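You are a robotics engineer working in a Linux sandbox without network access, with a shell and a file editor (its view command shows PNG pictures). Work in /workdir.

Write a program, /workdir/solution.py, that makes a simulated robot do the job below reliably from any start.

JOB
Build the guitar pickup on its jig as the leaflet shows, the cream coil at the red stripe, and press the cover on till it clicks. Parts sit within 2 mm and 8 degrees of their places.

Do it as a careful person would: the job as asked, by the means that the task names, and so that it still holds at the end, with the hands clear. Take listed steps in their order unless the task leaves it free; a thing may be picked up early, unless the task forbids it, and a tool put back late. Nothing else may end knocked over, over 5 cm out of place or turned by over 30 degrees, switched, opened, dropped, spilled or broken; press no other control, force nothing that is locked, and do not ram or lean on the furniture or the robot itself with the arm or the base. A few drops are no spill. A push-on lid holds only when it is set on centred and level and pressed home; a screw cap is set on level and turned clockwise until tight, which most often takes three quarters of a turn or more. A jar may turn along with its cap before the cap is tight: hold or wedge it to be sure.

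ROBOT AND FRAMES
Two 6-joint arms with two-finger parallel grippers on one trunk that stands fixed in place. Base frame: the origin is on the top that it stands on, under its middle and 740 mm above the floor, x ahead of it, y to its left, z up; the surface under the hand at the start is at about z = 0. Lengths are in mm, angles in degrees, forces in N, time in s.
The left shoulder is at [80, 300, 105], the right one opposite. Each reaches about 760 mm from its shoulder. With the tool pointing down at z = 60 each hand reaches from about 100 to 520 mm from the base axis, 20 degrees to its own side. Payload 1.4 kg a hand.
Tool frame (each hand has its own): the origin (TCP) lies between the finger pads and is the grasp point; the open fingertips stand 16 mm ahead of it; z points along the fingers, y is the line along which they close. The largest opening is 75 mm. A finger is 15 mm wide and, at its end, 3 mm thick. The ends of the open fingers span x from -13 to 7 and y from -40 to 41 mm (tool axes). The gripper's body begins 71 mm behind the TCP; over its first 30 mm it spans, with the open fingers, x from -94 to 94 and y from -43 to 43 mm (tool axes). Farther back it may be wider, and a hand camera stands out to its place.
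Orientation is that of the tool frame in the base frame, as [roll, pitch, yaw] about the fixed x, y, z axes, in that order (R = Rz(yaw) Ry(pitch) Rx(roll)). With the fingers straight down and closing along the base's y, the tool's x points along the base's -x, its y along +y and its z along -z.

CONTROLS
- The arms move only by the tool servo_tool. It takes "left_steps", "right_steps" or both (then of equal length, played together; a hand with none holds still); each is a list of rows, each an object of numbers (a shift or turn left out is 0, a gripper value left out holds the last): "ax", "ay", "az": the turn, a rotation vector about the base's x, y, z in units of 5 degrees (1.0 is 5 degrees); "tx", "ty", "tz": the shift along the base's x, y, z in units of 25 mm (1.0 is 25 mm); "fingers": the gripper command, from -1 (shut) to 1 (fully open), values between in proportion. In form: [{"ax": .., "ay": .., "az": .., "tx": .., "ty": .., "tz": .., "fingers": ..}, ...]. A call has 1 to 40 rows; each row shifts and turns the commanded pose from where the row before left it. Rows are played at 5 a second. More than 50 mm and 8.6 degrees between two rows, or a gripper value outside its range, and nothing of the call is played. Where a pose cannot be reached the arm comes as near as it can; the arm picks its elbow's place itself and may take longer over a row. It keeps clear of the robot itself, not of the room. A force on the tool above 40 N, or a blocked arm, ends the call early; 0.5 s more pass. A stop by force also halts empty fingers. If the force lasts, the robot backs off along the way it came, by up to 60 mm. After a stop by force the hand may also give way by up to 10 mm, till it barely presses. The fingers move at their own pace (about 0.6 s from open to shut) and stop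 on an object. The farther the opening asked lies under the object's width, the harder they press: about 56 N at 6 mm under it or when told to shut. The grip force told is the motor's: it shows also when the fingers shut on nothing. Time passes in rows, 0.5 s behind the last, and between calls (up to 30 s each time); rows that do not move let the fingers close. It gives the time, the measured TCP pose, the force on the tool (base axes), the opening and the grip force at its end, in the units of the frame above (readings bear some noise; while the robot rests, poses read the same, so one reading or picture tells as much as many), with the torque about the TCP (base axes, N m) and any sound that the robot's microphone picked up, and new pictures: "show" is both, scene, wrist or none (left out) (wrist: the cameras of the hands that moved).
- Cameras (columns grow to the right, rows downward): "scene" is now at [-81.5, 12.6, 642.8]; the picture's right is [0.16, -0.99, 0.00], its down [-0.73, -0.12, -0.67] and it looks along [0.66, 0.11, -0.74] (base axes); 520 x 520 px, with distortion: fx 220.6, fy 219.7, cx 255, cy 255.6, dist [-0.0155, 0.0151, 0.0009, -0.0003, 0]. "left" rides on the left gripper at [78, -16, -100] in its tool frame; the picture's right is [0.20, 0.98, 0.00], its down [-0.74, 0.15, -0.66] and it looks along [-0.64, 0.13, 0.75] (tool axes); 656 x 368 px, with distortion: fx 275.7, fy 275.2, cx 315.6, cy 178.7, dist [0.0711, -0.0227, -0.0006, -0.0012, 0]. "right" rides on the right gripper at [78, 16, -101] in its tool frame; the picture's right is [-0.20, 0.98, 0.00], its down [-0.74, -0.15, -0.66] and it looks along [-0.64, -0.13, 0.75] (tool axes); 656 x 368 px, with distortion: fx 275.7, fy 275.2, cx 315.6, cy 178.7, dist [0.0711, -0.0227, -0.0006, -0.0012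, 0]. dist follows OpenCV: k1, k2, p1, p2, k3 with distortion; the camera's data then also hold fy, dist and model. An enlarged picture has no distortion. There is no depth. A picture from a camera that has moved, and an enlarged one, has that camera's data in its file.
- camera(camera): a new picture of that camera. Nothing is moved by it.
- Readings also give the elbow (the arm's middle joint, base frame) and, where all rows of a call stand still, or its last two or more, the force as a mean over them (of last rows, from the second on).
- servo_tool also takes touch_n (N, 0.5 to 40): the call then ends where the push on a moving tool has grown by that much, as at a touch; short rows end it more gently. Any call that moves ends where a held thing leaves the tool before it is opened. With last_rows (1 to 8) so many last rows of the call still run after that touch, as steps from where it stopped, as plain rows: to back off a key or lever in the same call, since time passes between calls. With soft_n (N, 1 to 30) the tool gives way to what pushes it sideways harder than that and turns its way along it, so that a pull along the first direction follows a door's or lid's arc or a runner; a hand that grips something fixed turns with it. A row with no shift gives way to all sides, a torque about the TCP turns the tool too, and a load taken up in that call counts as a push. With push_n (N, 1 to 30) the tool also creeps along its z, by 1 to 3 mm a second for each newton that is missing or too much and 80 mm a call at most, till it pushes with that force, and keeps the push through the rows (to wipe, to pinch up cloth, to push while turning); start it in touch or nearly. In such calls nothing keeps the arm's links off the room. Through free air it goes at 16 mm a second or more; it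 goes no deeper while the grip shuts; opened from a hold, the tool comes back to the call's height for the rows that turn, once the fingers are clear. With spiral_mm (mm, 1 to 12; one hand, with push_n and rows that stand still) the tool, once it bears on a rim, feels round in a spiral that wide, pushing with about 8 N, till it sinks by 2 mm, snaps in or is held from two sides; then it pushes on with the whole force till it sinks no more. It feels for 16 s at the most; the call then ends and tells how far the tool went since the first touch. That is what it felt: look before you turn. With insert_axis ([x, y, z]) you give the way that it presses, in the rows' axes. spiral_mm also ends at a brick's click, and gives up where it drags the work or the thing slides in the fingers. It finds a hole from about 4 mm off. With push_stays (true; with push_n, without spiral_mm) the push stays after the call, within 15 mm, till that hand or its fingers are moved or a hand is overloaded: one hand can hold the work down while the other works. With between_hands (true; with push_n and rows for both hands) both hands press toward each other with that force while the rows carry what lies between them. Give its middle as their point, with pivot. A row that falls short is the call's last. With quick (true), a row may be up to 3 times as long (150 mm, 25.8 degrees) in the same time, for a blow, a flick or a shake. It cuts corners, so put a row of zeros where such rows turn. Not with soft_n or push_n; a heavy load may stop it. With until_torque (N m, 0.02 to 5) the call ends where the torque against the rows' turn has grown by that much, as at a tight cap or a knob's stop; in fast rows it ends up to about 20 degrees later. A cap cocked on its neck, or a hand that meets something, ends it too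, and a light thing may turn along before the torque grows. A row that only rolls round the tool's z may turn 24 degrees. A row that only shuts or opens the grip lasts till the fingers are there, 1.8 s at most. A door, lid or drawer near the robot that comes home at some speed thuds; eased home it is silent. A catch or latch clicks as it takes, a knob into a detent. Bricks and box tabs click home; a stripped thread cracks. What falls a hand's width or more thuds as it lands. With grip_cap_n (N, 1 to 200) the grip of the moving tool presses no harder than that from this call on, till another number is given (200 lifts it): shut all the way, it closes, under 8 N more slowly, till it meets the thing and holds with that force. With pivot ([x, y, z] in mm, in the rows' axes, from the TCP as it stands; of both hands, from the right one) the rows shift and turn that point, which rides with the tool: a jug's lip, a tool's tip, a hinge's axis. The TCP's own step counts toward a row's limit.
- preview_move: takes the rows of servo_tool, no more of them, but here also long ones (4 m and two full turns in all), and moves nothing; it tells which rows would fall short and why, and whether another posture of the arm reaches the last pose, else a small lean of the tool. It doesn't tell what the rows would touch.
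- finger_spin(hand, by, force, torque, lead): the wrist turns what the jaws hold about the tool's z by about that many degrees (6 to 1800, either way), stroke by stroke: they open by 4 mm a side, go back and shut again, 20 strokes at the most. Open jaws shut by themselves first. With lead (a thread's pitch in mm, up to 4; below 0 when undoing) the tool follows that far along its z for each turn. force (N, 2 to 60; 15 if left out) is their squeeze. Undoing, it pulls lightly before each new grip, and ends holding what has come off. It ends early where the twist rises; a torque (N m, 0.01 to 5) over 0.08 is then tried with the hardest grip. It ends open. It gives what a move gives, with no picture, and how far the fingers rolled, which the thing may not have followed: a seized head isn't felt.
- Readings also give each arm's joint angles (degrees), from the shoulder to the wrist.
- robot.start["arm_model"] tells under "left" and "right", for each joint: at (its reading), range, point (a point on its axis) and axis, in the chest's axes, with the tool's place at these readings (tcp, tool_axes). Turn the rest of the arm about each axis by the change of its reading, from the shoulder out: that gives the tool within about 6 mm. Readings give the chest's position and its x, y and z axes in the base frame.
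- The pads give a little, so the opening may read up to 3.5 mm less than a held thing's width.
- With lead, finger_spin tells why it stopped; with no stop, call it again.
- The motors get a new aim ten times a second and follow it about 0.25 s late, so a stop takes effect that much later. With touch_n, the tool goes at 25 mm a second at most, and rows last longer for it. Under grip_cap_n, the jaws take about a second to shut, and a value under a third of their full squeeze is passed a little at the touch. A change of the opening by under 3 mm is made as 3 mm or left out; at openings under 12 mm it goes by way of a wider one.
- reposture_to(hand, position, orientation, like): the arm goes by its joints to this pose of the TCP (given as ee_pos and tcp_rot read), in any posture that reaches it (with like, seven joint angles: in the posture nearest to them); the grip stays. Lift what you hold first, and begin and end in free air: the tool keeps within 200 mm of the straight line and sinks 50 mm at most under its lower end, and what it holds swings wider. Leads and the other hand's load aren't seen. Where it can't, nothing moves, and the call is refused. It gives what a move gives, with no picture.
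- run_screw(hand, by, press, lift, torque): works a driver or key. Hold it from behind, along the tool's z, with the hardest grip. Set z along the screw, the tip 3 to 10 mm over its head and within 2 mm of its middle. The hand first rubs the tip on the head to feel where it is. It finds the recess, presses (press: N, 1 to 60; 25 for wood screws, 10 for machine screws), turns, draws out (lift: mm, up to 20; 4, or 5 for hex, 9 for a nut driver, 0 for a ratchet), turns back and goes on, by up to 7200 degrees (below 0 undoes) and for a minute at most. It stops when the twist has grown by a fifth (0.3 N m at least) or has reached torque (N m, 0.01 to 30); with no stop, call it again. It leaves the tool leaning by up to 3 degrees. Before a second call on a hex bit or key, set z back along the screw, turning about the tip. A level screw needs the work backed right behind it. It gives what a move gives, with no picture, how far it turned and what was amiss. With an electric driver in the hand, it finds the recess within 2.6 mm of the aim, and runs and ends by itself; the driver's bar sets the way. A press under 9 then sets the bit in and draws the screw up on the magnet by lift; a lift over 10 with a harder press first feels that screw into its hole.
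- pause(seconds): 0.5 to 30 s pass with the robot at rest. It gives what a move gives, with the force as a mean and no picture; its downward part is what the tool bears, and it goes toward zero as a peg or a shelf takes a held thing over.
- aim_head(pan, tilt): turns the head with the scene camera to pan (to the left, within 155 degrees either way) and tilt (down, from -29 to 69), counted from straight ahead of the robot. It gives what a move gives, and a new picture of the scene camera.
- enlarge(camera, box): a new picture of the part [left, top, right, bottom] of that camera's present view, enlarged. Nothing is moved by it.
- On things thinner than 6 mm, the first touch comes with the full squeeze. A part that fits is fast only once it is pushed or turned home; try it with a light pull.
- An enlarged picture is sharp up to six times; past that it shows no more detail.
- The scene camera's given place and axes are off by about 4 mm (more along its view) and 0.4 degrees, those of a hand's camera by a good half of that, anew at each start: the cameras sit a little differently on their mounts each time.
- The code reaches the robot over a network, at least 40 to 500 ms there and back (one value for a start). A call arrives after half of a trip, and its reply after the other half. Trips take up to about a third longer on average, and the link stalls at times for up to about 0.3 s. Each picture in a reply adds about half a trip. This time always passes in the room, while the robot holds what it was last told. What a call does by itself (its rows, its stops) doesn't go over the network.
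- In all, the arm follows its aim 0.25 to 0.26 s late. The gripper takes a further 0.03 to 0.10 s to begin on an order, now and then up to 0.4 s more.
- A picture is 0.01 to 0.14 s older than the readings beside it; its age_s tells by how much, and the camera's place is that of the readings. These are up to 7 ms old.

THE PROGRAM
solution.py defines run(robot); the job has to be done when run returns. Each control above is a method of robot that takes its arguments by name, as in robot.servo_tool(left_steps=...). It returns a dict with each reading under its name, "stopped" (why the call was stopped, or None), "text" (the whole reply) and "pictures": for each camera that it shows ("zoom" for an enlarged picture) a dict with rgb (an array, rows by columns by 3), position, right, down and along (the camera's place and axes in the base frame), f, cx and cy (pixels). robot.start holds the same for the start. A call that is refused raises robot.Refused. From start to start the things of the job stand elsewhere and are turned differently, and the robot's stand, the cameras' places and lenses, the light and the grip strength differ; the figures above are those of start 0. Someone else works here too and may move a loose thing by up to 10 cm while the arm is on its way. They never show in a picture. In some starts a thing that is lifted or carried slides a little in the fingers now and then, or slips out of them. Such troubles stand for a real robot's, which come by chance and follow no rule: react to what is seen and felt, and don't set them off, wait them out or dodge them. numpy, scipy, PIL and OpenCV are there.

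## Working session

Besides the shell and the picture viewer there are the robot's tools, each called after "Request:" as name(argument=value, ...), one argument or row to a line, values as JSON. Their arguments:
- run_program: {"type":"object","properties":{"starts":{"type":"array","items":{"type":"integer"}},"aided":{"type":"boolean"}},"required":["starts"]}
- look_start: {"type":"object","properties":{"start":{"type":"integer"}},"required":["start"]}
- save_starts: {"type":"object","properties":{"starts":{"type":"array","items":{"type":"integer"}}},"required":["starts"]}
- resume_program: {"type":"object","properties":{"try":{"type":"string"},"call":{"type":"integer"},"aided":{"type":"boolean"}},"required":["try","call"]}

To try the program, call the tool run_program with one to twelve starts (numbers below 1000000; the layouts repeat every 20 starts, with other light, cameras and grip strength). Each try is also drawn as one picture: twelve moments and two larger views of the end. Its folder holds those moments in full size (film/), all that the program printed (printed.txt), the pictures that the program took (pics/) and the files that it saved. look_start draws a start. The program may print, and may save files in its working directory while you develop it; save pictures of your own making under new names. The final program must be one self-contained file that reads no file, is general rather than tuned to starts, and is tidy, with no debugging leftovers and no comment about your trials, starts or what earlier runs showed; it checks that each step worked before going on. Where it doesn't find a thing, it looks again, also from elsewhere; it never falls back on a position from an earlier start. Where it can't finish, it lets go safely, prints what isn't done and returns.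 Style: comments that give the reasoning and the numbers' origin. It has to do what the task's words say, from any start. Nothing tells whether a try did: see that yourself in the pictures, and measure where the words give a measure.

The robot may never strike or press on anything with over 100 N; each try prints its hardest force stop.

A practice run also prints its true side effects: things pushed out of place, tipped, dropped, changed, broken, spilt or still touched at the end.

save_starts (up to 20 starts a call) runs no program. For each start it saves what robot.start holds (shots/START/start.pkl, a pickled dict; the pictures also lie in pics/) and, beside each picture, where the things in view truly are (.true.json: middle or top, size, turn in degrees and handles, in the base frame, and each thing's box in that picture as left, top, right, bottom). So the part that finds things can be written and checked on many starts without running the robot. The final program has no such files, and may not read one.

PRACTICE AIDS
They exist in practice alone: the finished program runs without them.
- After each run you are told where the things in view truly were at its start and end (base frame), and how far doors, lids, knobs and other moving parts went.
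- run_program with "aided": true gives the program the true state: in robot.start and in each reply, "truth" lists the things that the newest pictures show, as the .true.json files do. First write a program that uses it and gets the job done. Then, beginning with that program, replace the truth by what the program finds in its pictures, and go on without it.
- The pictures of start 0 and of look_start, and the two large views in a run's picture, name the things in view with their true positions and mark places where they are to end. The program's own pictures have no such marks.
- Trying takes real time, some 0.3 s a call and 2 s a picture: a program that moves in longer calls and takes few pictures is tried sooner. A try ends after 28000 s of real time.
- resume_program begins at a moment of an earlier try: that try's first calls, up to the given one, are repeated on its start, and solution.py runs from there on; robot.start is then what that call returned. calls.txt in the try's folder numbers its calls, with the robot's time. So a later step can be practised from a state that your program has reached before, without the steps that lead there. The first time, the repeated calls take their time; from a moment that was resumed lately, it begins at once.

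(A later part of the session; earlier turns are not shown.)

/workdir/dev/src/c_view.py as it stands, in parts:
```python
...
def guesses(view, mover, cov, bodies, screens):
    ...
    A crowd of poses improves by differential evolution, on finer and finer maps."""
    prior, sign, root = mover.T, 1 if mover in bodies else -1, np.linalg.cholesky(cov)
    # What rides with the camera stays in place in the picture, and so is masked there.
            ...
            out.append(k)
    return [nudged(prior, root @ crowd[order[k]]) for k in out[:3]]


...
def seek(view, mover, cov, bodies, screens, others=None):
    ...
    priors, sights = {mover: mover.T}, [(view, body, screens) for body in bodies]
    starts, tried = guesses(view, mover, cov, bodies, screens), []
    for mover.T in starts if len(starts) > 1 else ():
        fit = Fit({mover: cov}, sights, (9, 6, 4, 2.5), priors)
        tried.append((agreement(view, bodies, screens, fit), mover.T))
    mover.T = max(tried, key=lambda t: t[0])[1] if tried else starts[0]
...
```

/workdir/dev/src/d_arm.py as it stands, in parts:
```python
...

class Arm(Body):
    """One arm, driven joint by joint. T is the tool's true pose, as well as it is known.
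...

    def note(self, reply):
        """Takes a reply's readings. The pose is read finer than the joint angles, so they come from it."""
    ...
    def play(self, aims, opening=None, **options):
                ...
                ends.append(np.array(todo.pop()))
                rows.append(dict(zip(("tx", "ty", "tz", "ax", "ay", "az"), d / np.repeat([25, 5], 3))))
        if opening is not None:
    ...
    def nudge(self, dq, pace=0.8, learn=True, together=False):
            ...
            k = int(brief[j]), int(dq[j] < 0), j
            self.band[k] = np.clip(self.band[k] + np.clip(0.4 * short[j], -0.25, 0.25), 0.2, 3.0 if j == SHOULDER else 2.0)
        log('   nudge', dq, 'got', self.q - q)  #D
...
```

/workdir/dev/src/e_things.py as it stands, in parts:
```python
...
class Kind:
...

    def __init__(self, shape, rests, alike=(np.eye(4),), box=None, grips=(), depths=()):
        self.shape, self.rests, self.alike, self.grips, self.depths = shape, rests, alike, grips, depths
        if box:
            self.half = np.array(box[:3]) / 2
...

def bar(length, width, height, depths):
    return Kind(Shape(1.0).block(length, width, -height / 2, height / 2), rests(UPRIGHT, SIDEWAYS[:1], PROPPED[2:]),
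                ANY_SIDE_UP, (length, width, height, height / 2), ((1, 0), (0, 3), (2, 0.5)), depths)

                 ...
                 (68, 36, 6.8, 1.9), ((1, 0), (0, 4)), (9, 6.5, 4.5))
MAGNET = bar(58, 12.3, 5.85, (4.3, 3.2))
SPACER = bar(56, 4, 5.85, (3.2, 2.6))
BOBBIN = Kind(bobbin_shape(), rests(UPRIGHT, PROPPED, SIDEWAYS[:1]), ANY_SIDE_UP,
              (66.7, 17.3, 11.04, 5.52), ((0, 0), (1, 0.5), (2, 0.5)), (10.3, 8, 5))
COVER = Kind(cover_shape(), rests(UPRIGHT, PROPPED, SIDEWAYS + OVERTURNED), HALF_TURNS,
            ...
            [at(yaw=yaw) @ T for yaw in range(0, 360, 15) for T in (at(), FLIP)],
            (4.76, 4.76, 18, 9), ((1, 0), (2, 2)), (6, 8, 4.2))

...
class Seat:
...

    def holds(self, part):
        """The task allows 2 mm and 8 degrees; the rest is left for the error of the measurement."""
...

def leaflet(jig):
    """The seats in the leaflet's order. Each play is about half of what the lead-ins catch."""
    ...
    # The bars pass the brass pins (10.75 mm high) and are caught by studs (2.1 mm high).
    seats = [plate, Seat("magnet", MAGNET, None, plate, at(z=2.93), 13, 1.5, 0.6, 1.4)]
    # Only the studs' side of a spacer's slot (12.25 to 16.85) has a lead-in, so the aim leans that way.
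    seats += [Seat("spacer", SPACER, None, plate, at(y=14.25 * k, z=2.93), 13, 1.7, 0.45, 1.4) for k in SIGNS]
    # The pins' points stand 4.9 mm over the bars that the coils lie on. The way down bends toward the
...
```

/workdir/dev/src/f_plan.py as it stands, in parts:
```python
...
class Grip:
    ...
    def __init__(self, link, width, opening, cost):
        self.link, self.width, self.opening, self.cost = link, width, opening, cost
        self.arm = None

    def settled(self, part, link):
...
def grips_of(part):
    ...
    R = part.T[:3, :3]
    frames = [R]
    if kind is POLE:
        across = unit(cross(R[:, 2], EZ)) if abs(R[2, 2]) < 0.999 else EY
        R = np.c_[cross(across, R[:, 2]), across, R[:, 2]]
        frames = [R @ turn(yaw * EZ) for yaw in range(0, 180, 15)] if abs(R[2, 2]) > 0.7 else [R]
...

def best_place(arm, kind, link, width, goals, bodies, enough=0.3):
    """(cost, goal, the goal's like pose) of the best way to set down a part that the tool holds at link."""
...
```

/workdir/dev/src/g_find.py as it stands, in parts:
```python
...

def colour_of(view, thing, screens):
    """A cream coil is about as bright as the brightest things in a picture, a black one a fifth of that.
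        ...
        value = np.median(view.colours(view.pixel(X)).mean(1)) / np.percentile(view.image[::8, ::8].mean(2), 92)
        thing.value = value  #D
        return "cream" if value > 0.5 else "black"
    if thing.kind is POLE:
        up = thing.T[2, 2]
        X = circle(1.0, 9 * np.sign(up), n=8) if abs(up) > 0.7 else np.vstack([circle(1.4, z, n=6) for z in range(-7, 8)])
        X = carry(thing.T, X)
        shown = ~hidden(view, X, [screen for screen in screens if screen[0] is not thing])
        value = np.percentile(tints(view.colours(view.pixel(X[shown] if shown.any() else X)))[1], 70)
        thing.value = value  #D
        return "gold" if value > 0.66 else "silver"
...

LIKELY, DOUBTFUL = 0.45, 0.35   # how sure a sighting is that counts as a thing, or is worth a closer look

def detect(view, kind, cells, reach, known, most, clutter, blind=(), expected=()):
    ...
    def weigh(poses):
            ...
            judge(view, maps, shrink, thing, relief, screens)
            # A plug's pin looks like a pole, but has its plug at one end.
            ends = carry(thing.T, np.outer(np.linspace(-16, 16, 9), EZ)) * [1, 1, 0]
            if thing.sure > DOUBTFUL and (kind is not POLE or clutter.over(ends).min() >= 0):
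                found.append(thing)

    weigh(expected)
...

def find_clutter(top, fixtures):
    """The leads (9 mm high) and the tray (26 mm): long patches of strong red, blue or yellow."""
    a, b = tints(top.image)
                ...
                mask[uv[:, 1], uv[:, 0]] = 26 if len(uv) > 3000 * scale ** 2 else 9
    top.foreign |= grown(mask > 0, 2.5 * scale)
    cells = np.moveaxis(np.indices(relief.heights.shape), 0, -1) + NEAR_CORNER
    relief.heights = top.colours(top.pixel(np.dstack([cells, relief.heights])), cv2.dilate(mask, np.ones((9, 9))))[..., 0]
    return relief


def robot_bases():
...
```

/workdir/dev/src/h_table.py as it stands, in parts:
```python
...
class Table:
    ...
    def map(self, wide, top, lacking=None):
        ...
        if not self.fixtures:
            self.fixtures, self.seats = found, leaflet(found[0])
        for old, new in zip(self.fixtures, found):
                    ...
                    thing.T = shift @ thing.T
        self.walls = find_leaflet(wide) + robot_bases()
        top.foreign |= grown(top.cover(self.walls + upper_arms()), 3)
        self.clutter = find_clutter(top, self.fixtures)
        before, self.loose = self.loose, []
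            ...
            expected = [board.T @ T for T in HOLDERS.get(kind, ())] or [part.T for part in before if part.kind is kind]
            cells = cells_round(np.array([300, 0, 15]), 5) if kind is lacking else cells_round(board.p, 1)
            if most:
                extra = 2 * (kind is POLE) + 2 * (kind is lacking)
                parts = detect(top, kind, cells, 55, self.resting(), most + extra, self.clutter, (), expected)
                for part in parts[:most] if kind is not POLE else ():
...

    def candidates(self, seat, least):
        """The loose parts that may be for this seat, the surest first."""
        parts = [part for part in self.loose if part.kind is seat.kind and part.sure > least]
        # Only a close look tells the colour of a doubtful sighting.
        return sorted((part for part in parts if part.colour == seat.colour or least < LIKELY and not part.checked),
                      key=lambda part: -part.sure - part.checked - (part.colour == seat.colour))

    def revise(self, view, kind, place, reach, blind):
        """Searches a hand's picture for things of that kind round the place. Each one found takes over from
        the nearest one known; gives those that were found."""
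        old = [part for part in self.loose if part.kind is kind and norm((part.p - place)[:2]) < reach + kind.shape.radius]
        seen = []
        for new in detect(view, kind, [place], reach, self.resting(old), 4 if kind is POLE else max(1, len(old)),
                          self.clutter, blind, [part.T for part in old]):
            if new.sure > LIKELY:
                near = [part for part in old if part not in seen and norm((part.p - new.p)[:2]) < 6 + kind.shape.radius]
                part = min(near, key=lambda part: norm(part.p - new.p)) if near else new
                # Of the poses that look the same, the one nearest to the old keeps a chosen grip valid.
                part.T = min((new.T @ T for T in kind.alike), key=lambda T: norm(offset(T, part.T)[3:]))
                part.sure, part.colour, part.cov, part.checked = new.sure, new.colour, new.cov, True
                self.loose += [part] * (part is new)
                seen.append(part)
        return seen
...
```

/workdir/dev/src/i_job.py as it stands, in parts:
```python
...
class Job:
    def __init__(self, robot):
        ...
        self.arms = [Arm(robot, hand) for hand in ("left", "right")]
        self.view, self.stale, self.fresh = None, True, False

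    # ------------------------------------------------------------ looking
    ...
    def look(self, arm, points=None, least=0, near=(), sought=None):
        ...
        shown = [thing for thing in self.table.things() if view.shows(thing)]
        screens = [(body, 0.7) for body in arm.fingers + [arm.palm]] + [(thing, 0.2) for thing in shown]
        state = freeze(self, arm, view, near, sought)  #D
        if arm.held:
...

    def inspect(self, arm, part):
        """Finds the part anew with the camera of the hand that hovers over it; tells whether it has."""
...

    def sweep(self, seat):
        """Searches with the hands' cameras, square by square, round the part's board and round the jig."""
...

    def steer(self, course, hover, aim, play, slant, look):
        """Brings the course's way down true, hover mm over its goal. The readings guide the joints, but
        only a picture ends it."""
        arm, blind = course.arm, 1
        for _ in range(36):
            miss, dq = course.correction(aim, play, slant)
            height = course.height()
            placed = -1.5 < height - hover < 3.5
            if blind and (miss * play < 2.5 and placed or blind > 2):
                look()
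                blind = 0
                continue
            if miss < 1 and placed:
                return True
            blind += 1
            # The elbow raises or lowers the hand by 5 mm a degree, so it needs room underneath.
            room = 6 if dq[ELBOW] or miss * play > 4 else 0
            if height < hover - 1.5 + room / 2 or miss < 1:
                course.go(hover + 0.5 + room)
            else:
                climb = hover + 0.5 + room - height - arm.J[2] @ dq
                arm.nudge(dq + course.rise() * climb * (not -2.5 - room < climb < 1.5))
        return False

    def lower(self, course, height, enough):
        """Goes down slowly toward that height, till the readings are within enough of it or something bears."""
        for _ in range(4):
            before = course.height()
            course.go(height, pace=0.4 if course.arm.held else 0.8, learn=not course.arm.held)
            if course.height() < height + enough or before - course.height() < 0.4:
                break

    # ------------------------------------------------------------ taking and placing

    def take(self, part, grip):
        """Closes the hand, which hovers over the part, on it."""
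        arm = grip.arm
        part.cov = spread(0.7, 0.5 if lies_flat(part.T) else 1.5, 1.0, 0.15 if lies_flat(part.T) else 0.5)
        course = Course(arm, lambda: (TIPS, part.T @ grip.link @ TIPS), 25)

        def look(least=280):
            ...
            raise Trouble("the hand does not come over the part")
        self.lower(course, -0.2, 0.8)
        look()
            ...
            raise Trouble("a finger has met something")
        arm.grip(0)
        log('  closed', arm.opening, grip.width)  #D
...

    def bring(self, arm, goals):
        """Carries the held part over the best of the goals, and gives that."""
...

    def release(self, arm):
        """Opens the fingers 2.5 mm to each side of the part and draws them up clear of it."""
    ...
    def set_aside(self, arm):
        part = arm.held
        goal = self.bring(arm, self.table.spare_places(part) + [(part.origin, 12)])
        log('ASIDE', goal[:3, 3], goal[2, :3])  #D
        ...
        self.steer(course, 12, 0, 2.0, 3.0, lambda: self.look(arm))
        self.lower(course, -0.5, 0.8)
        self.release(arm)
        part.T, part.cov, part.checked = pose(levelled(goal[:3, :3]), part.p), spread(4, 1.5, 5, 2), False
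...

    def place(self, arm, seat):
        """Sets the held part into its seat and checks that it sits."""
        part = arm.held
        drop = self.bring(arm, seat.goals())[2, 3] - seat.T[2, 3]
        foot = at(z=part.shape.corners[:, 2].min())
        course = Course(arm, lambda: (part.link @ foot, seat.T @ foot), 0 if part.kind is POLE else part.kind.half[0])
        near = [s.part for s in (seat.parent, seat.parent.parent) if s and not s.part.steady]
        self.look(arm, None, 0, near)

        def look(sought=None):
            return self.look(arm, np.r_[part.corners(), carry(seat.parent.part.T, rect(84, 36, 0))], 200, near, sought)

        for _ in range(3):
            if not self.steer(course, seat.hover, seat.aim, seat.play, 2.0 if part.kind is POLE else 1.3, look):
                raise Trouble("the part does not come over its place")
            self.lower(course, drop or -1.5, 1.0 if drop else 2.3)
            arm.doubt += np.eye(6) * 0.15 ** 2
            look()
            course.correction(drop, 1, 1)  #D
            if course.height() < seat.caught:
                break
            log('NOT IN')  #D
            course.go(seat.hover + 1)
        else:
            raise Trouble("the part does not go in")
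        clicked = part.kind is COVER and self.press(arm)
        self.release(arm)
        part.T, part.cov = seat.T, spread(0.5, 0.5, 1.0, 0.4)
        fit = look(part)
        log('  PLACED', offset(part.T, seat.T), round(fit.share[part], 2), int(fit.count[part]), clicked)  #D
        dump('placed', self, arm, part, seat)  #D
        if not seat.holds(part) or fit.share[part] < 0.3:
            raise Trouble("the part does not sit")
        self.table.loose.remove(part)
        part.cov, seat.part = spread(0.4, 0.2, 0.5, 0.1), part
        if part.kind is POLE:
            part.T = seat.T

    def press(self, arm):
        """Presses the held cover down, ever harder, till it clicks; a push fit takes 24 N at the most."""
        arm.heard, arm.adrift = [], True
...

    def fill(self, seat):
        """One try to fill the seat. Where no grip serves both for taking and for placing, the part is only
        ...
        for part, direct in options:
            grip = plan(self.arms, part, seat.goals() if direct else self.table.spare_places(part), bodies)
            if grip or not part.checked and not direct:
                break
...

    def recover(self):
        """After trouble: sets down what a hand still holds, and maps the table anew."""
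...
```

```bash
cd /workdir; cat dev/t_map.py; ls runs/025_start1/o/*.pkl | head -30; grep -h END runs/025_start*/log.txt | sed 's/.*\]//'
```

```text
import sys; sys.path.insert(0,'/workdir/dev')
import os;os.environ['NOSNAP']='1'
from lib import *
import lib
from multiprocessing import Pool
def one(s):
    lib._log[0]=open('/dev/null','w')
    sc,tl,tr=survey_data(s);t=time.time();o=[];seen=[]
    top=overhead(tl);tb=Table();assert tb.map(sc,top);F=tb.fixtures
    pl=[x for x in tr if 'baseplate' in x['name']][0]['centre'];off1=carry(F[2].T,[-40,45,29])-pl;off1[2]=0
    tray=[x for x in tr if 'tray' in x['name']][0]['centre'];off2=F[1].p-np.array([tray[0]+40,tray[1]+307,0])
    for th in tb.loose:
        key={'pole':'pole piece'}.get(nm(th),nm(th));off=off2 if th.kind in(POLE,COVER) else off1
        c=[x for x in tr if key in x['name'] and 'board' not in x['name']];d=[norm(th.p[:2]-off[:2]-x['centre'][:2]) for x in c];x=c[int(np.argmin(d))]
        e=th.p-off-x['centre'];tilt=np.degrees(np.arccos(min(1,abs(th.T[2,2]))))
        bad=norm(e)>4 or (th.colour and th.colour not in x['name']) or abs(tilt-min(x['tilt'],180-x['tilt']))>6
        if norm(e[:2])<14 and th.sure>LIKELY: seen.append(x)
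        if bad: o.append('!%s%.2f/%.2f%s t%d/%d'%(nm(th)[0],th.sure,getattr(th,'value',0),str(e.round().astype(int)).replace(' ',','),tilt,x['tilt']))
        elif th.kind is BOBBIN or th.sure<.5 or .45<getattr(th,'value',0)<.9: o.append('%s%.2f/%.2f'%(nm(th)[0],th.sure,getattr(th,'value',0)))
    o.append('MISS '+str([(x['name'][0],int(x['centre'][0]-F[1].p[0]),int(x['centre'][1]-F[1].p[1]),int(x['centre'][2])) for x in tr if ('pole piece' in x['name'] and 'board' not in x['name'] or 'bobbin' in x['name'] or 'cover' in x['name']) and x not in seen]).replace(' ',''))
    save((top,tb,tr),f'/tmp/tb{s}.pkl',None)
    return '%d %s | %.0f'%(s,' '.join(o),time.time()-t)
if __name__=='__main__':
    with Pool(2) as P:
        for r in P.imap(one,[int(a) for a in sys.argv[1:]] or range(20)): print(r,flush=True)
runs/025_start1/o/000_survey.pkl
runs/025_start1/o/013_placed.pkl
runs/025_start1/o/022_survey.pkl
runs/025_start1/o/034_placed.pkl
runs/025_start1/o/045_placed.pkl
runs/025_start1/o/045_survey.pkl
runs/025_start1/o/070_survey.pkl
runs/025_start1/o/073.pkl
runs/025_start1/o/073_inspect.pkl
runs/025_start1/o/077_inspect.pkl
runs/025_start1/o/078_survey.pkl
runs/025_start1/o/081.pkl
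runs/025_start1/o/081_inspect.pkl
runs/025_start1/o/082_survey.pkl
runs/025_start1/o/085.pkl
runs/025_start1/o/085_inspect.pkl
runs/025_start1/o/086_survey.pkl
runs/025_start1/o/089_inspect.pkl
runs/025_start1/o/091_inspect.pkl
runs/025_start1/o/092_survey.pkl
runs/025_start1/o/095.pkl
runs/025_start1/o/095_inspect.pkl
 372.0 cpu 88 MB 438
 1933.8 cpu 94 MB 456
 684.4 cpu 129 MB 439
 319.3 cpu 43 MB 436
```

```bash
cd /workdir; cp -r dev/src /tmp/src_backup_1120; cp dev/dev_solution.py solution.py; cat > /tmp/ed.py <<'E'
def sub(f,a,b,n=1):
    p='/workdir/dev/src/'+f+'.py';s=open(p).read()
    assert s.count(a)>=1,(f,a[:60],'missing')
    assert n==0 or s.count(a)==n,(f,a[:60],s.count(a))
    open(p,'w').write(s.replace(a,b))
def between(f,a,b,new):
    p='/workdir/dev/src/'+f+'.py';s=open(p).read()
    i=s.index(a);j=s.index(b,i) if b else len(s)
    open(p,'w').write(s[:i]+new+s[j:])
E
cp /tmp/ed.py dev/ed.py
python3 - <<'E'
import sys;sys.path.insert(0,'/workdir/dev')
from ed import *
# ---- arm
sub('d_arm','''class Arm(Body):''','''def row_of(d):
    return dict(zip(("tx", "ty", "tz", "ax", "ay", "az"), d / np.repeat([25, 5], 3)))


class Arm(Body):''')
sub('d_arm','''rows.append(dict(zip(("tx", "ty", "tz", "ax", "ay", "az"), d / np.repeat([25, 5], 3))))''','rows.append(row_of(d))')
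sub('d_arm','''    def note(self, reply):''','''    def allows(self, T):
        """Whether the robot's own body leaves room for this pose of the tool and for the way down to it,
        also if the arm has to fold 1.2 degrees more than is thought. Beyond 230 mm ahead it always does."""
        if T[0, 3] > 230:
            return True
        q = self.posture(T)
        above, folded = self.solve(raised(T, 50), q), np.r_[q[BASE], 15, 90, 70, q[YAW:]]
        if above is None:
            return False
        path = [*np.linspace(self.aim + self.bias, folded, 6), (folded + above) / 2, above, q, q + [0, 0, 1.2, 1.2, 0, 0]]
        poses = [self.chain(q - self.bias)[0] for q in path]
        rows = [row_of(offset(b, a)) for a, b in zip(poses, poses[1:])]
        return "fall short" not in self.robot.preview_move(**{self.hand + "_steps": rows})["text"]

    def note(self, reply):''')
sub('d_arm','''np.clip(0.4 * short[j], -0.25, 0.25)''','''np.clip(0.5 * short[j], -0.3, 0.3)''')
# ---- plan
between('f_plan','def best_place',None,'''def best_place(arm, kind, link, width, goals, bodies, lenience=0.0):
    """(cost, goal, the goal's like pose) of the best way to set down a part that the tool holds at link."""
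    best = None
    for goal, extra in goals:
        if best and best[0] <= extra + 0.3:
            break
        for alike in kind.alike:
            T = goal @ alike @ link
            cost = pose_cost(arm, T, width + 3, bodies, lenience) if T[2, 2] < -0.45 else None
            if cost is not None:
                cost += extra + angle(T[:3, 2], -EZ) / 30
                if (best is None or cost < best[0]) and arm.allows(T):
                    best = cost, goal, alike
    return best


def plan(arms, part, goals, bodies, failed, lenience=0.0):
    """The best grip with which some arm takes the part and sets it down at one of the goals, or None.

    goals are (pose, cost), the cheapest first. Grips like the failed poses of the tool cost more."""
    best, least, good = None, np.inf, 0
    others = [body for body in bodies if body is not part]
    arms = [arm for arm in arms if norm((part.p - arm.points[BASE])[:2]) < 620]
    for grip in grips_of(part):
        if grip.cost > least or good >= 10:
            break
        if not any((goal @ alike @ grip.link)[2, 2] < -0.45 for goal, _ in goals for alike in part.kind.alike[:4]):
            continue
        T = part.T @ grip.link
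        repeats = sum(norm(d[:3]) < 8 and norm(d[3:]) < 20 for d in (offset(T, other) for other in failed))
        for arm in arms:
            cost = pose_cost(arm, T, grip.opening, others + [part], lenience)
            if cost is None or (cost := cost + grip.cost + 2 * repeats ** 2) >= least:
                continue
            place = best_place(arm, part.kind, grip.link, grip.width, goals, others, lenience)
            if place and (cost + place[0] >= least or arm.allows(T)):
                good += not repeats
                if cost + place[0] < least:
                    best, least, grip.arm = grip, cost + place[0], arm
    return best
''')
sub('f_plan','''    frames = [R]
    if kind is POLE:''','''    frames = [R]
    if kind in (MAGNET, SPACER) and not lies_flat(R) and abs(R[2, 0]) < 0.1:
        frames.insert(0, levelled(R))   # the closing pads right a bar that has rolled
    if kind is POLE:''')
# ---- find
sub('g_find','''        thing.value = value  #D
        return "gold" if value > 0.66 else "silver"
    return None
''','''        thing.value = value  #D
        return "gold" if value > 0.66 else "silver"
    if thing.kind in (MAGNET, SPACER):
        X = carry(thing.T, np.outer(np.linspace(-25, 25, 25), EX))
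        shown = ~hidden(view, X, [screen for screen in screens if screen[0] is not thing])
        rgb = np.median(view.colours(view.pixel(X[shown] if shown.any() else X)), axis=0)
        thing.value = np.r_[tints(rgb), rgb.mean() / np.percentile(view.image[::8, ::8].mean(2), 92)]  #D
    return None
''')
E
cat > dev/t_col.py <<'E'
import sys; sys.path.insert(0,'/workdir/dev')
import os;os.environ['NOSNAP']='1'
from lib import *
import lib
lib._log[0]=open('/dev/null','w')
for s in range(0,20,2):
    top,tb,tr=load(f'/tmp/tb{s}.pkl')
    o=[]
    for th in tb.loose:
        if th.kind in(MAGNET,SPACER): colour_of(top,th,());o.append(nm(th)[0]+str(th.value))
    print(s,*o)
for f in sorted(glob.glob('/workdir/runs/025_start*/o/*placed.pkl'))+sorted(glob.glob('/workdir/runs/025_start*/o/*inspect.pkl')):
    job,arm,part,*_=load(f)
    if part.kind in(MAGNET,SPACER): colour_of(job.view,part,[(x,.7) for x in arm.fingers]);print(f[18:],nm(part),part.p,part.value)
E
ls /tmp/tb0.pkl && python3 dev/t_col.py
```

```text
/tmp/tb0.pkl
0 m[0.05 0.05 0.58] s[0.23 0.42 0.91] s[0.2  0.38 1.09]
2 m[0.08 0.05 0.54] s[0.23 0.39 1.02] s[0.24 0.41 0.96]
4 m[0.06 0.05 0.59] s[0.22 0.39 1.08] s[0.25 0.44 0.88]
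6 m[ 0.08 -0.    0.6 ] s[0.23 0.35 1.11] s[0.25 0.39 0.93]
8 m[0.1  0.06 0.57] s[0.26 0.39 1.15] s[0.27 0.42 1.02]
10 m[0.07 0.06 0.55] s[0.22 0.4  1.02] s[0.24 0.43 0.89]
12 m[0.08 0.07 0.55] s[0.24 0.43 1.02] s[0.26 0.45 0.87]
14 m[0.1  0.04 0.55] s[0.24 0.38 1.08] s[0.26 0.42 0.9 ]
16 m[0.07 0.07 0.54] s[0.22 0.39 1.12] s[0.24 0.42 0.99]
18 m[0.1  0.06 0.57] s[0.23 0.41 1.07] s[0.25 0.44 0.93]
start1/o/034_placed.pkl magnet [302.38 -18.69  35.99] [0.08 0.13 0.33]
start1/o/045_placed.pkl spacer [320.24 -18.72  36.51] [0.26 0.48 0.43]
start2/o/023_placed.pkl magnet [250.74  76.54  36.19] [0.11 0.08 0.33]
start2/o/035_placed.pkl spacer [264.32  76.2   36.26] [0.32 0.48 0.72]
start2/o/048_placed.pkl spacer [236.26  76.46  36.19] [0.31 0.48 0.88]
start3/o/035_placed.pkl magnet [296.17 -68.36  36.03] [0.07 0.04 0.35]
start3/o/045_placed.pkl spacer [311.78 -67.85  36.2 ] [0.29 0.49 0.61]
start6/o/066_placed.pkl magnet [ 299.52 -119.81   36.12] [0.09 0.06 0.33]
start1/o/073_inspect.pkl spacer [473.95  49.25   2.  ] [0.1  0.19 1.05]
start1/o/077_inspect.pkl spacer [414.22  87.11   2.92] [0.1  0.15 0.3 ]
start1/o/081_inspect.pkl spacer [474.88  72.76   2.  ] [0.1  0.18 0.97]
start1/o/085_inspect.pkl spacer [474.92  72.74   2.  ] [0.1  0.18 0.98]
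start1/o/091_inspect.pkl spacer [411.68 108.84  11.24] [0.7  0.91 0.16]
start1/o/095_inspect.pkl spacer [474.95  80.43   2.  ] [0.1  0.18 0.97]
start3/o/057_inspect.pkl spacer [199.64 128.95   2.  ] [0.07 0.11 0.36]
start3/o/074_inspect.pkl spacer [199.62 128.89   2.01] [0.08 0.04 0.25]
start3/o/091_inspect.pkl spacer [195.71 129.22   2.  ] [0.61 0.51 0.48]
start3/o/098_inspect.pkl spacer [184.07 119.02   2.93] [0.1  0.09 0.27]
start3/o/100_inspect.pkl spacer [194.56 123.94   2.  ] [0.74 0.96 0.46]
start3/o/103_inspect.pkl spacer [184.07 119.02   2.93] [0.11 0.11 0.2 ]
start3/o/117_inspect.pkl spacer [ 289.52 -537.08    2.92] [0.28 1.48 0.84]
```

```bash
cd /workdir; python3 - <<'E'
import sys;sys.path.insert(0,'/workdir/dev')
from ed import *
between('g_find','def colour_of','LIKELY, DOUBTFUL','''def colour_of(view, thing, screens=()):
    """The colour of a coil, a pole or a bar, or "other" where it has none that its kind comes in."""
    def shown(X):
        X = carry(thing.T, X)
        clear = ~hidden(view, X, [screen for screen in screens if screen[0] is not thing])
        return view.colours(view.pixel(X[clear] if clear.any() else X))

    if thing.kind is BOBBIN:
        # A cream flange is about as bright as the brightest things in a picture, a black one a fifth of that.
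        rgb = shown(stadium(60, 11.5, 5.6 * np.sign((view.p - thing.p) @ thing.T[:3, 2])))
        value = np.median(rgb.mean(1)) / np.percentile(view.image[::8, ::8].mean(2), 92)
        thing.value = value  #D
        return "cream" if value > 0.5 else "black"
    if thing.kind is POLE:
        # Gold has a yellowness over 1 but for its highlights; silver has 0.5 at most, where it mirrors wood.
        up = thing.T[2, 2]
        rgb = shown(circle(1.0, 9 * np.sign(up), n=8) if abs(up) > 0.7 else np.vstack([circle(1.4, z, n=6) for z in range(-7, 8)]))
        value = np.percentile(tints(rgb)[1], 70)
        thing.value = value  #D
        return "gold" if value > 0.66 else "silver"
    if thing.kind in (MAGNET, SPACER):
        a, b = tints(np.median(shown(np.outer(np.linspace(-25, 25, 25), EX)), axis=0))
        return "grey" if max(abs(a), abs(b)) < 0.24 else "wood" if 0.1 < a < 0.48 and 0.24 < b < 0.72 else "other"
    return None


''')
sub('g_find','''            # A plug's pin looks like a pole, but has its plug at one end.
            ends = carry(thing.T, np.outer(np.linspace(-16, 16, 9), EZ)) * [1, 1, 0]
            if thing.sure > DOUBTFUL and (kind is not POLE or clutter.over(ends).min() >= 0):
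                found.append(thing)
''','''            # A plug's pin looks like a pole, but has its plug at one end; the tray's and the leaflet's lines
            # look like a bar.
            ends = carry(thing.T, np.outer(np.linspace(-16, 16, 9), EZ)) * [1, 1, 0]
            false = kind is POLE and clutter.over(ends).min() < 0 or np.mean(clutter.over(thing.skin() * [1, 1, 0]) < -20) > 0.3
            if thing.sure > DOUBTFUL and thing.colour in kind.colours and not false:
                found.append(thing)
''')
sub('g_find','''def find_clutter(top, fixtures):
    """The leads (9 mm high) and the tray (26 mm): long patches of strong red, blue or yellow."""''','''def find_clutter(top, fixtures, leaflets):
    """The leads (9 mm high) and the tray (26 mm): long patches of strong red, blue or yellow. The table
    behind the leaflet's foot counts like the tray."""''')
sub('g_find','''    top.foreign |= grown(mask > 0, 2.5 * scale)
''','''    # The tray is filled in where other things lie in it.
    mask[cv2.morphologyEx((mask > 20).astype(np.uint8), cv2.MORPH_CLOSE, np.ones((61, 61))) > 0] = 26
    top.foreign |= grown(mask > 0, 2.5 * scale)
''')
sub('g_find','''np.ones((9, 9))))[..., 0]
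    return relief''','''np.ones((9, 9))))[..., 0]
    for leaflet in leaflets:
        relief.cover(carry(leaflet.T, rect(300, 440, 0, x=143)), 26)
    return relief''')
sub('h_table','''        self.walls = find_leaflet(wide) + robot_bases()
''','''        leaflets = find_leaflet(wide)
        self.walls = leaflets + robot_bases()
''')
sub('h_table','find_clutter(top, self.fixtures)','find_clutter(top, self.fixtures, leaflets)')
sub('e_things','''def leaflet(jig):''','''def seats_on(jig):''')
sub('h_table','leaflet(found[0])','seats_on(found[0])')
sub('e_things','''    def __init__(self, shape, rests, alike=(np.eye(4),), box=None, grips=(), depths=()):
        self.shape, self.rests, self.alike, self.grips, self.depths = shape, rests, alike, grips, depths
''','''    def __init__(self, shape, rests, alike=(np.eye(4),), box=None, grips=(), depths=(), colours=(None,)):
        self.shape, self.rests, self.alike, self.grips, self.depths = shape, rests, alike, grips, depths
        self.colours = colours
''')
sub('e_things','def bar(length, width, height, depths):','def bar(length, width, height, depths, colour):')
sub('e_things','((1, 0), (0, 3), (2, 0.5)), depths)','((1, 0), (0, 3), (2, 0.5)), depths, [colour])')
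sub('e_things','(4.3, 3.2))','(4.0, 3.0), "grey")')
sub('e_things','(3.2, 2.6))','(3.2, 2.6), "wood")')
sub('e_things','(10.3, 8, 5))','(10.3, 8, 5), ("cream", "black"))')
sub('e_things','(6, 8, 4.2))','(6, 8, 4.2), ("silver", "gold"))')
sub('e_things','MAGNET, None, plate','MAGNET, "grey", plate')
sub('e_things','''    seats += [Seat("spacer", SPACER, None, plate, at(y=14.25 * k, z=2.93), 13, 1.7, 0.45, 1.4) for k in SIGNS]''','''    seats += [Seat("spacer", SPACER, "wood", plate, at(y=14.45 * k, z=2.93), 13, 1.7, 0.4, 1.0) for k in SIGNS]''')
sub('c_view','''    starts, tried = guesses(view, mover, cov, bodies, screens), []
''','''    starts, tried = guesses(view, mover, cov, bodies, screens), []
    if mover in bodies and starts[0] is not priors[mover]:
        starts.append(priors[mover])
''')
sub('c_view','''    prior, sign, root = mover.T,''','''    prior, sign, root = mover.T,''')
E
grep -n "priors\[mover\]\|return \[prior\]" dev/src/c_view.py; ./lg.sh 025_start1 | awk '/^== 2 spacer try 0/,/^== 2 spacer try 1 /' | cut -c1-190 | tail -22;  python3 ov.py 025_start1 44,45 2 1
```

```text
304:        return [prior]
352:    if mover in bodies and starts[0] is not priors[mover]:
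353:        starts.append(priors[mover])
 error [5.88 -0.57 0.01 -0.28 0.27] h 43.5 miss 13.13
 nudge [-0.49 3.53 0 -0.85 0.28 -0.26] got [-0.31 2.98 -0.86 -0.84 0.33 -0.12]
 error [-0.99 3.44 0.85 0.71 0.08] h 26.6 miss 7.95
 nudge [0 1.99 0 0.73 0.36 0] got [-0.04 1.69 0.15 0.57 0.44 0.02]
 error [-0.49 -0.27 0.01 0.66 0.02] h 14.8 miss 1.25
 held [0.01 -0.03 0 0.3 -0 -0.02] 0.81 83
 look 200 dbias [0.04 -0.02 0.13 -0.23 0.07 0.07] jig 0.77/166 baseplate 0.73/207 sd [0.2 0.18 0.22] #42
 error [-0.58 0.24 0.01 0.65 -0.05] h 14.4 miss 1.39
 nudge [0 0 0 0.12 -0.11 0] got [0.05 0.05 -0.04 0.15 -0.06 -0.03]
 error [0.16 0.16 -0.07 0.52 0.03] h 14.2 miss 0.52
 held [-0.01 -0.01 -0.01 0.3 0.05 -0.04] 0.83 83
 look 200 dbias [-0.05 -0.06 0.08 -0.1 0.04 -0.01] jig 0.75/165 baseplate 0.74/202 sd [0.2 0.19 0.2] #43
 error [-0.27 0.05 -0.04 0.58 -0.07] h 14.3 miss 0.61
 nudge [0 2.33 0 0 0 0] got [-0.04 2.15 -0.07 0.1 -0.01 -0.05]
 held [-0.01 -0.01 0 0.16 -0.05 -0.11] 0.83 57
 look 200 dbias [0.03 -0.09 0.07 -0.1 0.02 0.04] jig 0.74/158 baseplate 0.72/186 sd [0.15 0.17 0.2] #44
 error [-0.14 -0.13 -0.09 0.6 -0.14] h 0.3 miss 0.61
 nudge [0 -3.24 0 0 0 0] got [0.04 -3.38 -0.09 -0.08 0.09 0.05]
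 look 200 dbias [0.06 -0.22 0.48 -0.36 0.19 0.1] jig 0.72/182 baseplate 0.73/207 spacer 0.21/130 sd [0.22 0.18 0.21] #45
 PLACED [3.77 0.14 0.42 0.11 0.13 -2.29] 0.21 130 False
TROUBLE the part does not sit call 127
== 2 spacer try 1 call 127 t 161.2 cpu 30
```

```bash
cd /workdir; python3 - <<'E'
import sys;sys.path.insert(0,'/workdir/dev')
from ed import *
sub('c_view','''    if mover in bodies and starts[0] is not priors[mover]:
        starts.append(priors[mover])
''','')
sub('c_view','''for k in out[:3]]
''','''for k in out[:3]] + [prior] * (sign > 0)
''')
E
ls runs/025_start1/pics | sed -n '55,66p'
```

```text
047_zoom.json
047_zoom.png
050_zoom.json
050_zoom.png
053_zoom.json
053_zoom.png
054_zoom.json
054_zoom.png
056_zoom.json
056_zoom.png
058_zoom.json
058_zoom.png
```

View /tmp/a.png

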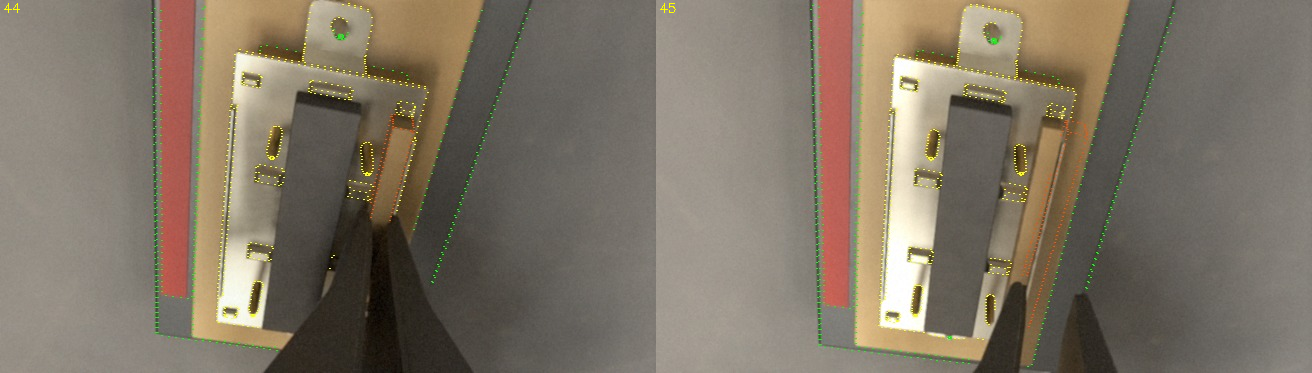

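```bash
cd /workdir; python3 - <<'E'
import sys;sys.path.insert(0,'/workdir/dev')
from ed import *
sub('i_job','''        self.view, self.stale, self.fresh = None, True, False
''','''        self.view, self.screens, self.stale, self.fresh, self.failed = None, [], True, False, []
''')
sub('i_job','''        screens = [(body, 0.7) for body in arm.fingers + [arm.palm]] + [(thing, 0.2) for thing in shown]
''','''        screens = self.screens = [(body, 0.7) for body in arm.fingers + [arm.palm]] + [(thing, 0.2) for thing in shown]
''')
between('i_job','    def inspect(','    def sweep(','''    def refine(self, arm, part):
        """Takes a close picture of the part; tells whether a big one is in it about where it was thought."""
        before = part.T
        fit = self.look(arm, part.p + circle(part.shape.radius + 14, 0), 280, sought=None if part.kind is POLE else part)
        if fit.share[part] > 0.55:
            part.checked, part.sure = True, 1.0
            log('  found', nm(part), offset(part.T, before), round(fit.share[part], 2))  #D
        else:
            part.T = before
        return fit.share[part] > 0.55

    def confirm(self, arm, part):
        """Finds the part anew with the camera of the hand that hovers over it, and the big parts beside it,
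        which the fingers have to pass. One that isn't there is struck off the map."""
        self.look(arm)
        for other in self.table.neighbours(part):
            if other.kind is not POLE and not other.checked and self.view.sees(other.p, 30):
                self.refine(arm, other)
        if self.refine(arm, part):
            return True
        before = part.T  #D
        dump('inspect', self, arm, part)  #D
        seen = self.table.revise(self.view, part.kind, part.p, 25, arm.fingers + [arm.palm])
        log('  revised', part in seen, offset(part.T, before), [(p.colour, round(p.sure, 2), round(getattr(p, 'value', 0), 2)) for p in seen])  #D
        snap(self.view, seen, ())  #D
        if part not in seen:
            self.table.strike(part)
        return part in seen

    def locate(self, part, seat):
        """Fits a part that was let go at its seat to the last picture: seated, or else standing out or
        tipped. Gives the share of its edges that the picture confirms."""
        if part.kind is POLE:
            starts = [(raised(seat.T, h), spread(0.15, 0.7, 1, 0.8)) for h in (0, 2.5, 5, 7.5, 10, 12.5)]
        else:
            tips = [(k * roll, 0, 0) for roll in (8, 18) for k in SIGNS] + [(0, k * pitch, 0) for pitch in (3, 7) for k in SIGNS]
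            starts = [(seat.T, spread(0.5, 0.7, 1, 0.3))]
            for T in (seat.T @ pose(turn(tip)) for tip in tips):
                sunk = part.shape.corners[:, 2].min() - (part.shape.corners @ T[2, :3]).min()
                starts.append((raised(T, sunk), spread(1.2, 5, 2, 1)))
        results = []
        for part.T, cov in starts:
            share = Fit({part: cov}, [(self.view, part, self.screens)], (5, 4, 3, 2.5, 2)).share[part]
            log('     locate', offset(part.T, seat.T), round(share, 2))  #D
            # A part that is askew has more ways to fit by chance.
            results.append((share + 0.06 * seat.holds(part), share, part.T))
        _, share, part.T = max(results, key=lambda result: result[0])
        return share

''')
between('i_job','    def steer(','    # ------------------------------------------------------------ taking','''    def steer(self, course, hover, aim, play, slant, look):
        """Brings the course's way down true, hover mm over its goal. The readings guide the joints, but
        only a picture ends it. Gives up where a big miss does not shrink."""
        arm, blind, misses = course.arm, 1, []
        for _ in range(40):
            miss, dq = course.correction(aim, play, slant)
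            height = course.height()
            placed = -1.5 < height - hover < 3.5
            if blind and (miss * play < 2.5 and placed or blind > 2):
                look()
                blind = 0
                continue
            if miss < 1 and placed:
                return True
            misses.append(miss * play)
            if len(misses) > 4 and min(misses[-4:]) > max(5, 0.7 * misses[-5]):
                break
            blind += 1
            # The elbow raises or lowers the hand by 5 mm a degree, so it needs room underneath.
            room = 6 if dq[ELBOW] or miss * play > 4 else 0
            if height < hover - 1.5 + room / 2 or miss < 1:
                course.go(hover + 0.5 + room)
            else:
                climb = hover + 0.5 + room - height - arm.J[2] @ dq
                arm.nudge(dq + course.rise() * climb * (not -2.5 - room < climb < 1.5))
        return False

    def settle(self, course, height, within):
        """Goes to that height. The shoulder sticks and slips by 1.5 mm, so a long way is ended that short."""
        band = course.arm.band.copy()
        for _ in range(6):
            left = course.height() - height
            if abs(left) < within:
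                return
            course.go(height + 1.3 * (left > 4), pace=0.6)
        course.arm.band = band   # something bears, which is no friction to be learned

    def bear_down(self, course):
        """Goes down slowly, aiming 3.5 mm under the goal, till the part bears on something."""
        for k in range(4):
            before = course.height()
            course.go(-3.5, pace=0.4, learn=False)
            if course.height() < -0.3 or k and before - course.height() < 0.4:
                break

''')
between('i_job','''        self.lower(course, -0.2, 0.8)''','''        arm.grip(0)''','''        self.settle(course, 0, 0.75)
        look()
        self.settle(course, 0, 1.0)
        if course.correction(0, 2.8, 6)[0] > 1 or course.height() > 1.8:
            raise Trouble("a finger has met something")
''')
between('i_job','    def bring(','    def release(','''    def bring(self, arm, goals, leniences):
        """Carries the held part over the best of the goals, and gives that."""
        part = arm.held
        for lenience in leniences:
            best = best_place(arm, part.kind, inv(part.link), arm.width + 1, goals, self.table.bodies(), lenience)
            if best:
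                break
        else:
            raise Trouble("there is no way to set the part down")
        if lenience: log('LENIENT', lenience)  #D
        _, goal, alike = best
        arm.taken = part.link = part.link @ inv(alike)
        self.travel(arm, arm.posture(goal @ inv(part.link)))
        return goal

''')
sub('i_job','''[(part.origin, 12)])''','''[(part.origin, 12)], (0, 1, 3, 50))''')
sub('i_job','''        self.lower(course, -0.5, 0.8)
''','''        self.settle(course, 0.3, 1.0)
''')
between('i_job','    def place(','    def press(','''    def place(self, arm, seat):
        """Sets the held part into its seat. One that comes to lie askew stays a loose part."""
        part = arm.held
        drop = self.bring(arm, seat.goals(), (0, 0.8, 1.6))[2, 3] - seat.T[2, 3]
        foot = at(z=part.shape.corners[:, 2].min())
        course = Course(arm, lambda: (part.link @ foot, seat.T @ foot), 0 if part.kind is POLE else part.kind.half[0])
        near = [s.part for s in (seat.parent, seat.parent.parent) if s and not s.part.steady]
        self.look(arm, None, 0, near)
        if part.kind is BOBBIN:
            part.colour = colour_of(self.view, part, self.screens)
            if part.colour != seat.colour:
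                raise Trouble("this is the other coil")

        def look():
            return self.look(arm, np.r_[part.corners(), carry(seat.parent.part.T, rect(84, 36, 0))], 200, near)

        for _ in range(3):
            if not self.steer(course, seat.hover, seat.aim, seat.play, 2.0 if part.kind is POLE else 1.3, look):
                raise Trouble("the part does not come over its place")
            if drop:
                self.settle(course, drop, 1.3)
            else:
                self.bear_down(course)
            arm.doubt += np.eye(6) * 0.15 ** 2
            look()
            course.correction(drop, 1, 1)  #D
            if course.height() < seat.caught:
                break
            log('NOT IN')  #D
            course.go(seat.hover + 1)
        else:
            raise Trouble("the part does not go in")
        clicked = part.kind is COVER and self.press(arm)
        self.release(arm)
        part.T = seat.T
        look()
        dump('placed', self, arm, part, seat)  #D
        share = self.locate(part, seat)
        snap(self.view, [part], self.screens)  #D
        log('  PLACED', offset(part.T, seat.T), round(share, 2), clicked)  #D
        if share < 0.35:
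            raise Trouble("the part is not to be seen in its place")
        part.cov = spread(0.7, 2, 1.5, 0.5)
        self.table.accept(part, seat)

''')
sub('i_job','''            grip = plan(self.arms, part, seat.goals() if direct else self.table.spare_places(part), bodies)
''','''            goals = seat.goals() if direct else self.table.spare_places(part)
            grip = plan(self.arms, part, goals, bodies, self.failed)
''')
between('i_job','    def fill(','    def recover(','''    def choose(self, seat):
        """(part, grip, whether it goes straight to the seat) for the next move; no grip asks for a closer look.

        What has fallen on the jig comes first. Where no grip serves both for taking and for placing, the
        part is only set aside in a better pose; where none takes it, its nearest neighbour is."""
        parts = self.table.intruders()[:1] or self.source(seat)
        options = [(part, True, 0) for part in parts if seat.takes(part)]
        options += [(part, False, 0) for part in parts + self.table.neighbours(parts[0])]
        for part, direct, lenience in options + [(part, False, by) for by in (0.8, 1.8) for part in parts]:
            goals = seat.goals() if direct else self.table.spare_places(part)
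            grip = plan(self.arms, part, goals, self.table.bodies(), self.failed, lenience)
            if grip or not (direct or part.checked):
                return part, grip, direct
        raise Trouble("no grip takes the " + seat.name)

    def fill(self, seat):
        """One move toward filling the seat."""
        part, grip, direct = self.choose(seat)
        self.fresh, before = False, part.T
        if grip:
            arm = grip.arm
            log('grip', nm(part), part.p, part.T[2, :3], direct, arm.hand, 'cost %.1f' % grip.cost, grip.width, grip.opening, 'tool', (part.T @ grip.link)[:3, 1:3].T.ravel())  #D
            self.travel(arm, arm.posture(part.T @ grip.link), grip.opening)
        elif not (arm := self.hover(part.p)):
            return self.table.strike(part)
        if not grip: log('NO GRIP; inspecting', part.p)  #D
        if not self.confirm(arm, part) or self.table.accept(part, seat) or not grip or direct and part.colour != seat.colour:
            return
        T = part.T @ grip.link
        if norm(offset(part.T, before)[3:]) > 8 or pose_cost(arm, T, grip.opening, self.table.bodies(), grip.lenience + 0.4) is None:
            log('REPLAN')  #D
            return
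        self.failed.append(T)
        self.take(part, grip)
        self.failed.pop()
        if direct:
            self.place(arm, seat)
        else:
            self.set_aside(arm)

''')
sub('f_plan','''        self.arm = None
''','''        self.arm, self.lenience = None, 0.0
''')
sub('f_plan','''                    best, least, grip.arm = grip, cost + place[0], arm
''','''                    best, least, grip.arm, grip.lenience = grip, cost + place[0], arm, lenience
''')
sub('e_things','''    def holds(self, part):''','''    def takes(self, part):
        """Only a close look tells the colour of a doubtful sighting."""
        return part.kind is self.kind and (part.colour == self.colour or part.sure < LIKELY and not part.checked)

    def holds(self, part):''')
between('h_table','    def candidates(','    def revise(','''    def candidates(self, seat, least):
        """The loose parts that may be for this seat, the surest first."""
        parts = [part for part in self.loose if part.sure > least and seat.takes(part)]
        return sorted(parts, key=lambda part: -part.sure - part.checked - (part.colour == seat.colour))

    def intruders(self):
        """The loose parts that lie on the pickup or against it, the highest first."""
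        back = inv(self.fixtures[0].T)
        parts = [part for part in self.loose if part.sure > LIKELY and
                 np.all(np.abs(carry(back, part.skin()) - 50 * EZ) < (45, 24, 27), axis=1).any()]
        return sorted(parts, key=lambda part: -part.p[2])

    def accept(self, part, seat):
        """Counts the part as seated if it is; tells whether it does."""
        if seat.takes(part) and seat.holds(part):
            self.loose.remove(part)
            part.cov, seat.part = spread(0.4, 0.2, 0.5, 0.1), part
            if part.kind is POLE:
                part.T = seat.T
        return seat.part is part

''')
sub('h_table','''            cells = cells_round(np.array([300, 0, 15]), 5) if kind is lacking else cells_round(board.p, 1)
''','''            cells = cells_round(np.array([300, 0, 15]), 5) if kind is lacking else cells_round(board.p, 1)
            if any(part.kind is kind and part.checked for part in before):   # it may have been let go on the jig
                cells.append(self.fixtures[0].p + 42 * EZ)
''')
sub('h_table','''                part.sure, part.colour, part.cov, part.checked = new.sure, new.colour, new.cov, True
''','''                part.sure, part.cov, part.checked = new.sure, new.cov, True
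                if kind is not BOBBIN:   # from above, a coil on its side hardly shows its flanges
                    part.colour = new.colour
''')
between('j_run','    for arm in job.arms:','    missing =','''    job.finish()
''')
sub('i_job','''                self.stale = True
''','''                self.stale = True

    def finish(self):
        """Sets down what is still held and folds both arms away."""
        for arm in self.arms * 3:
            try:
                if arm.held and arm.holds():
                    self.set_aside(arm)
                arm.held = None
                self.park(arm)
            except Trouble:
                continue
''')
sub('i_job','seat.tries > 12','seat.tries > 15')
sub('i_job','''            elif arm.held:
                self.table.loose.remove(arm.held)
                arm.held''','''            elif arm.held:
                arm.held.ride(None)
                arm.held.sure = 0.0
                arm.held''')
E
cat > dev/t_loc.py <<'E'
import sys; sys.path.insert(0,'/workdir/dev')
import os;os.environ['NOSNAP']='1'
from lib import *
import lib
lib._log[0]=sys.stdout if os.environ.get('V') else open('/dev/null','w')
for f in sys.argv[1:]:
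    job,arm,part,seat=load(f)
    if not getattr(job,'screens',None): job.screens=[(b,.7) for b in arm.fingers+[arm.palm]]+[(t,.2) for t in job.table.things()]
    t=time.time();sh=job.locate(part,seat);print(f[-26:],nm(part),offset(part.T,seat.T),round(sh,2),seat.holds(part),round(time.time()-t,2))
E
python3 dev/t_loc.py runs/025_start*/o/*placed.pkl; V=1 python3 dev/t_loc.py runs/025_start1/o/045_placed.pkl
```

```text
25_start1/o/013_placed.pkl baseplate [-0.25  0.4   0.18  0.06 -0.03  0.09] 0.7 True 0.18
25_start1/o/034_placed.pkl magnet [-0.25  0.2   0.15  0.44  1.45 -0.55] 0.88 True 0.12
25_start1/o/045_placed.pkl spacer [-0.12  0.06 -0.02 -0.04  0.08 -0.1 ] 0.9 True 0.11
25_start2/o/011_placed.pkl baseplate [ 0.19  0.26  0.3   0.22 -0.18 -0.09] 0.78 True 0.14
25_start2/o/023_placed.pkl magnet [-0.06  0.45  1.06 -1.    1.2  -0.21] 0.85 True 0.1
25_start2/o/035_placed.pkl spacer [-0.04  0.11  0.21  0.46  1.39 -0.21] 0.94 True 0.09
25_start2/o/048_placed.pkl spacer [-0.28  0.14 -0.03 -0.09 -0.03  0.1 ] 0.92 True 0.09
25_start2/o/059_placed.pkl bobbin [-0.01  0.18  0.68 -0.15 -0.14 -0.  ] 0.93 True 0.14
25_start3/o/023_placed.pkl baseplate [-0.16  0.35 -0.03 -0.33  0.22  0.11] 0.71 True 0.15
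25_start3/o/035_placed.pkl magnet [-0.25  0.04 -0.05  0.13  0.03 -0.06] 0.92 True 0.1
25_start3/o/045_placed.pkl spacer [ 0.64 -0.11  0.78  0.83 15.54  0.09] 0.89 False 0.09
25_start6/o/013_placed.pkl baseplate [0.22 0.25 0.12 0.07 0.09 0.1 ] 0.77 True 0.16
25_start6/o/066_placed.pkl magnet [-0.03 -0.26 -0.05  0.08  0.04 -0.15] 0.91 True 0.1
     locate [-0.12  0.06 -0.02 -0.04  0.08 -0.1 ] 0.9
     locate [-0.14  0.    0.25 -0.75 -0.66 -0.22] 0.89
     locate [-0.24  0.38  0.13  0.74  2.45  0.01] 0.89
     locate [  0.64   0.38   0.51  -0.12 -17.23   1.66] 0.5
     locate [ 0.48  0.27  0.41 -0.2  15.52 -0.06] 0.64
     locate [-0.27 -0.03  1.35  2.12 -0.61  0.22] 0.85
     locate [-0.28  0.3   1.29 -1.47 -0.24 -0.26] 0.87
     locate [-0.15  0.35  3.52  6.57 -3.56  0.66] 0.59
     locate [-0.56  0.06  3.27 -6.18 -0.56 -0.94] 0.83
25_start1/o/045_placed.pkl spacer [-0.12  0.06 -0.02 -0.04  0.08 -0.1 ] 0.9 True 0.09
```

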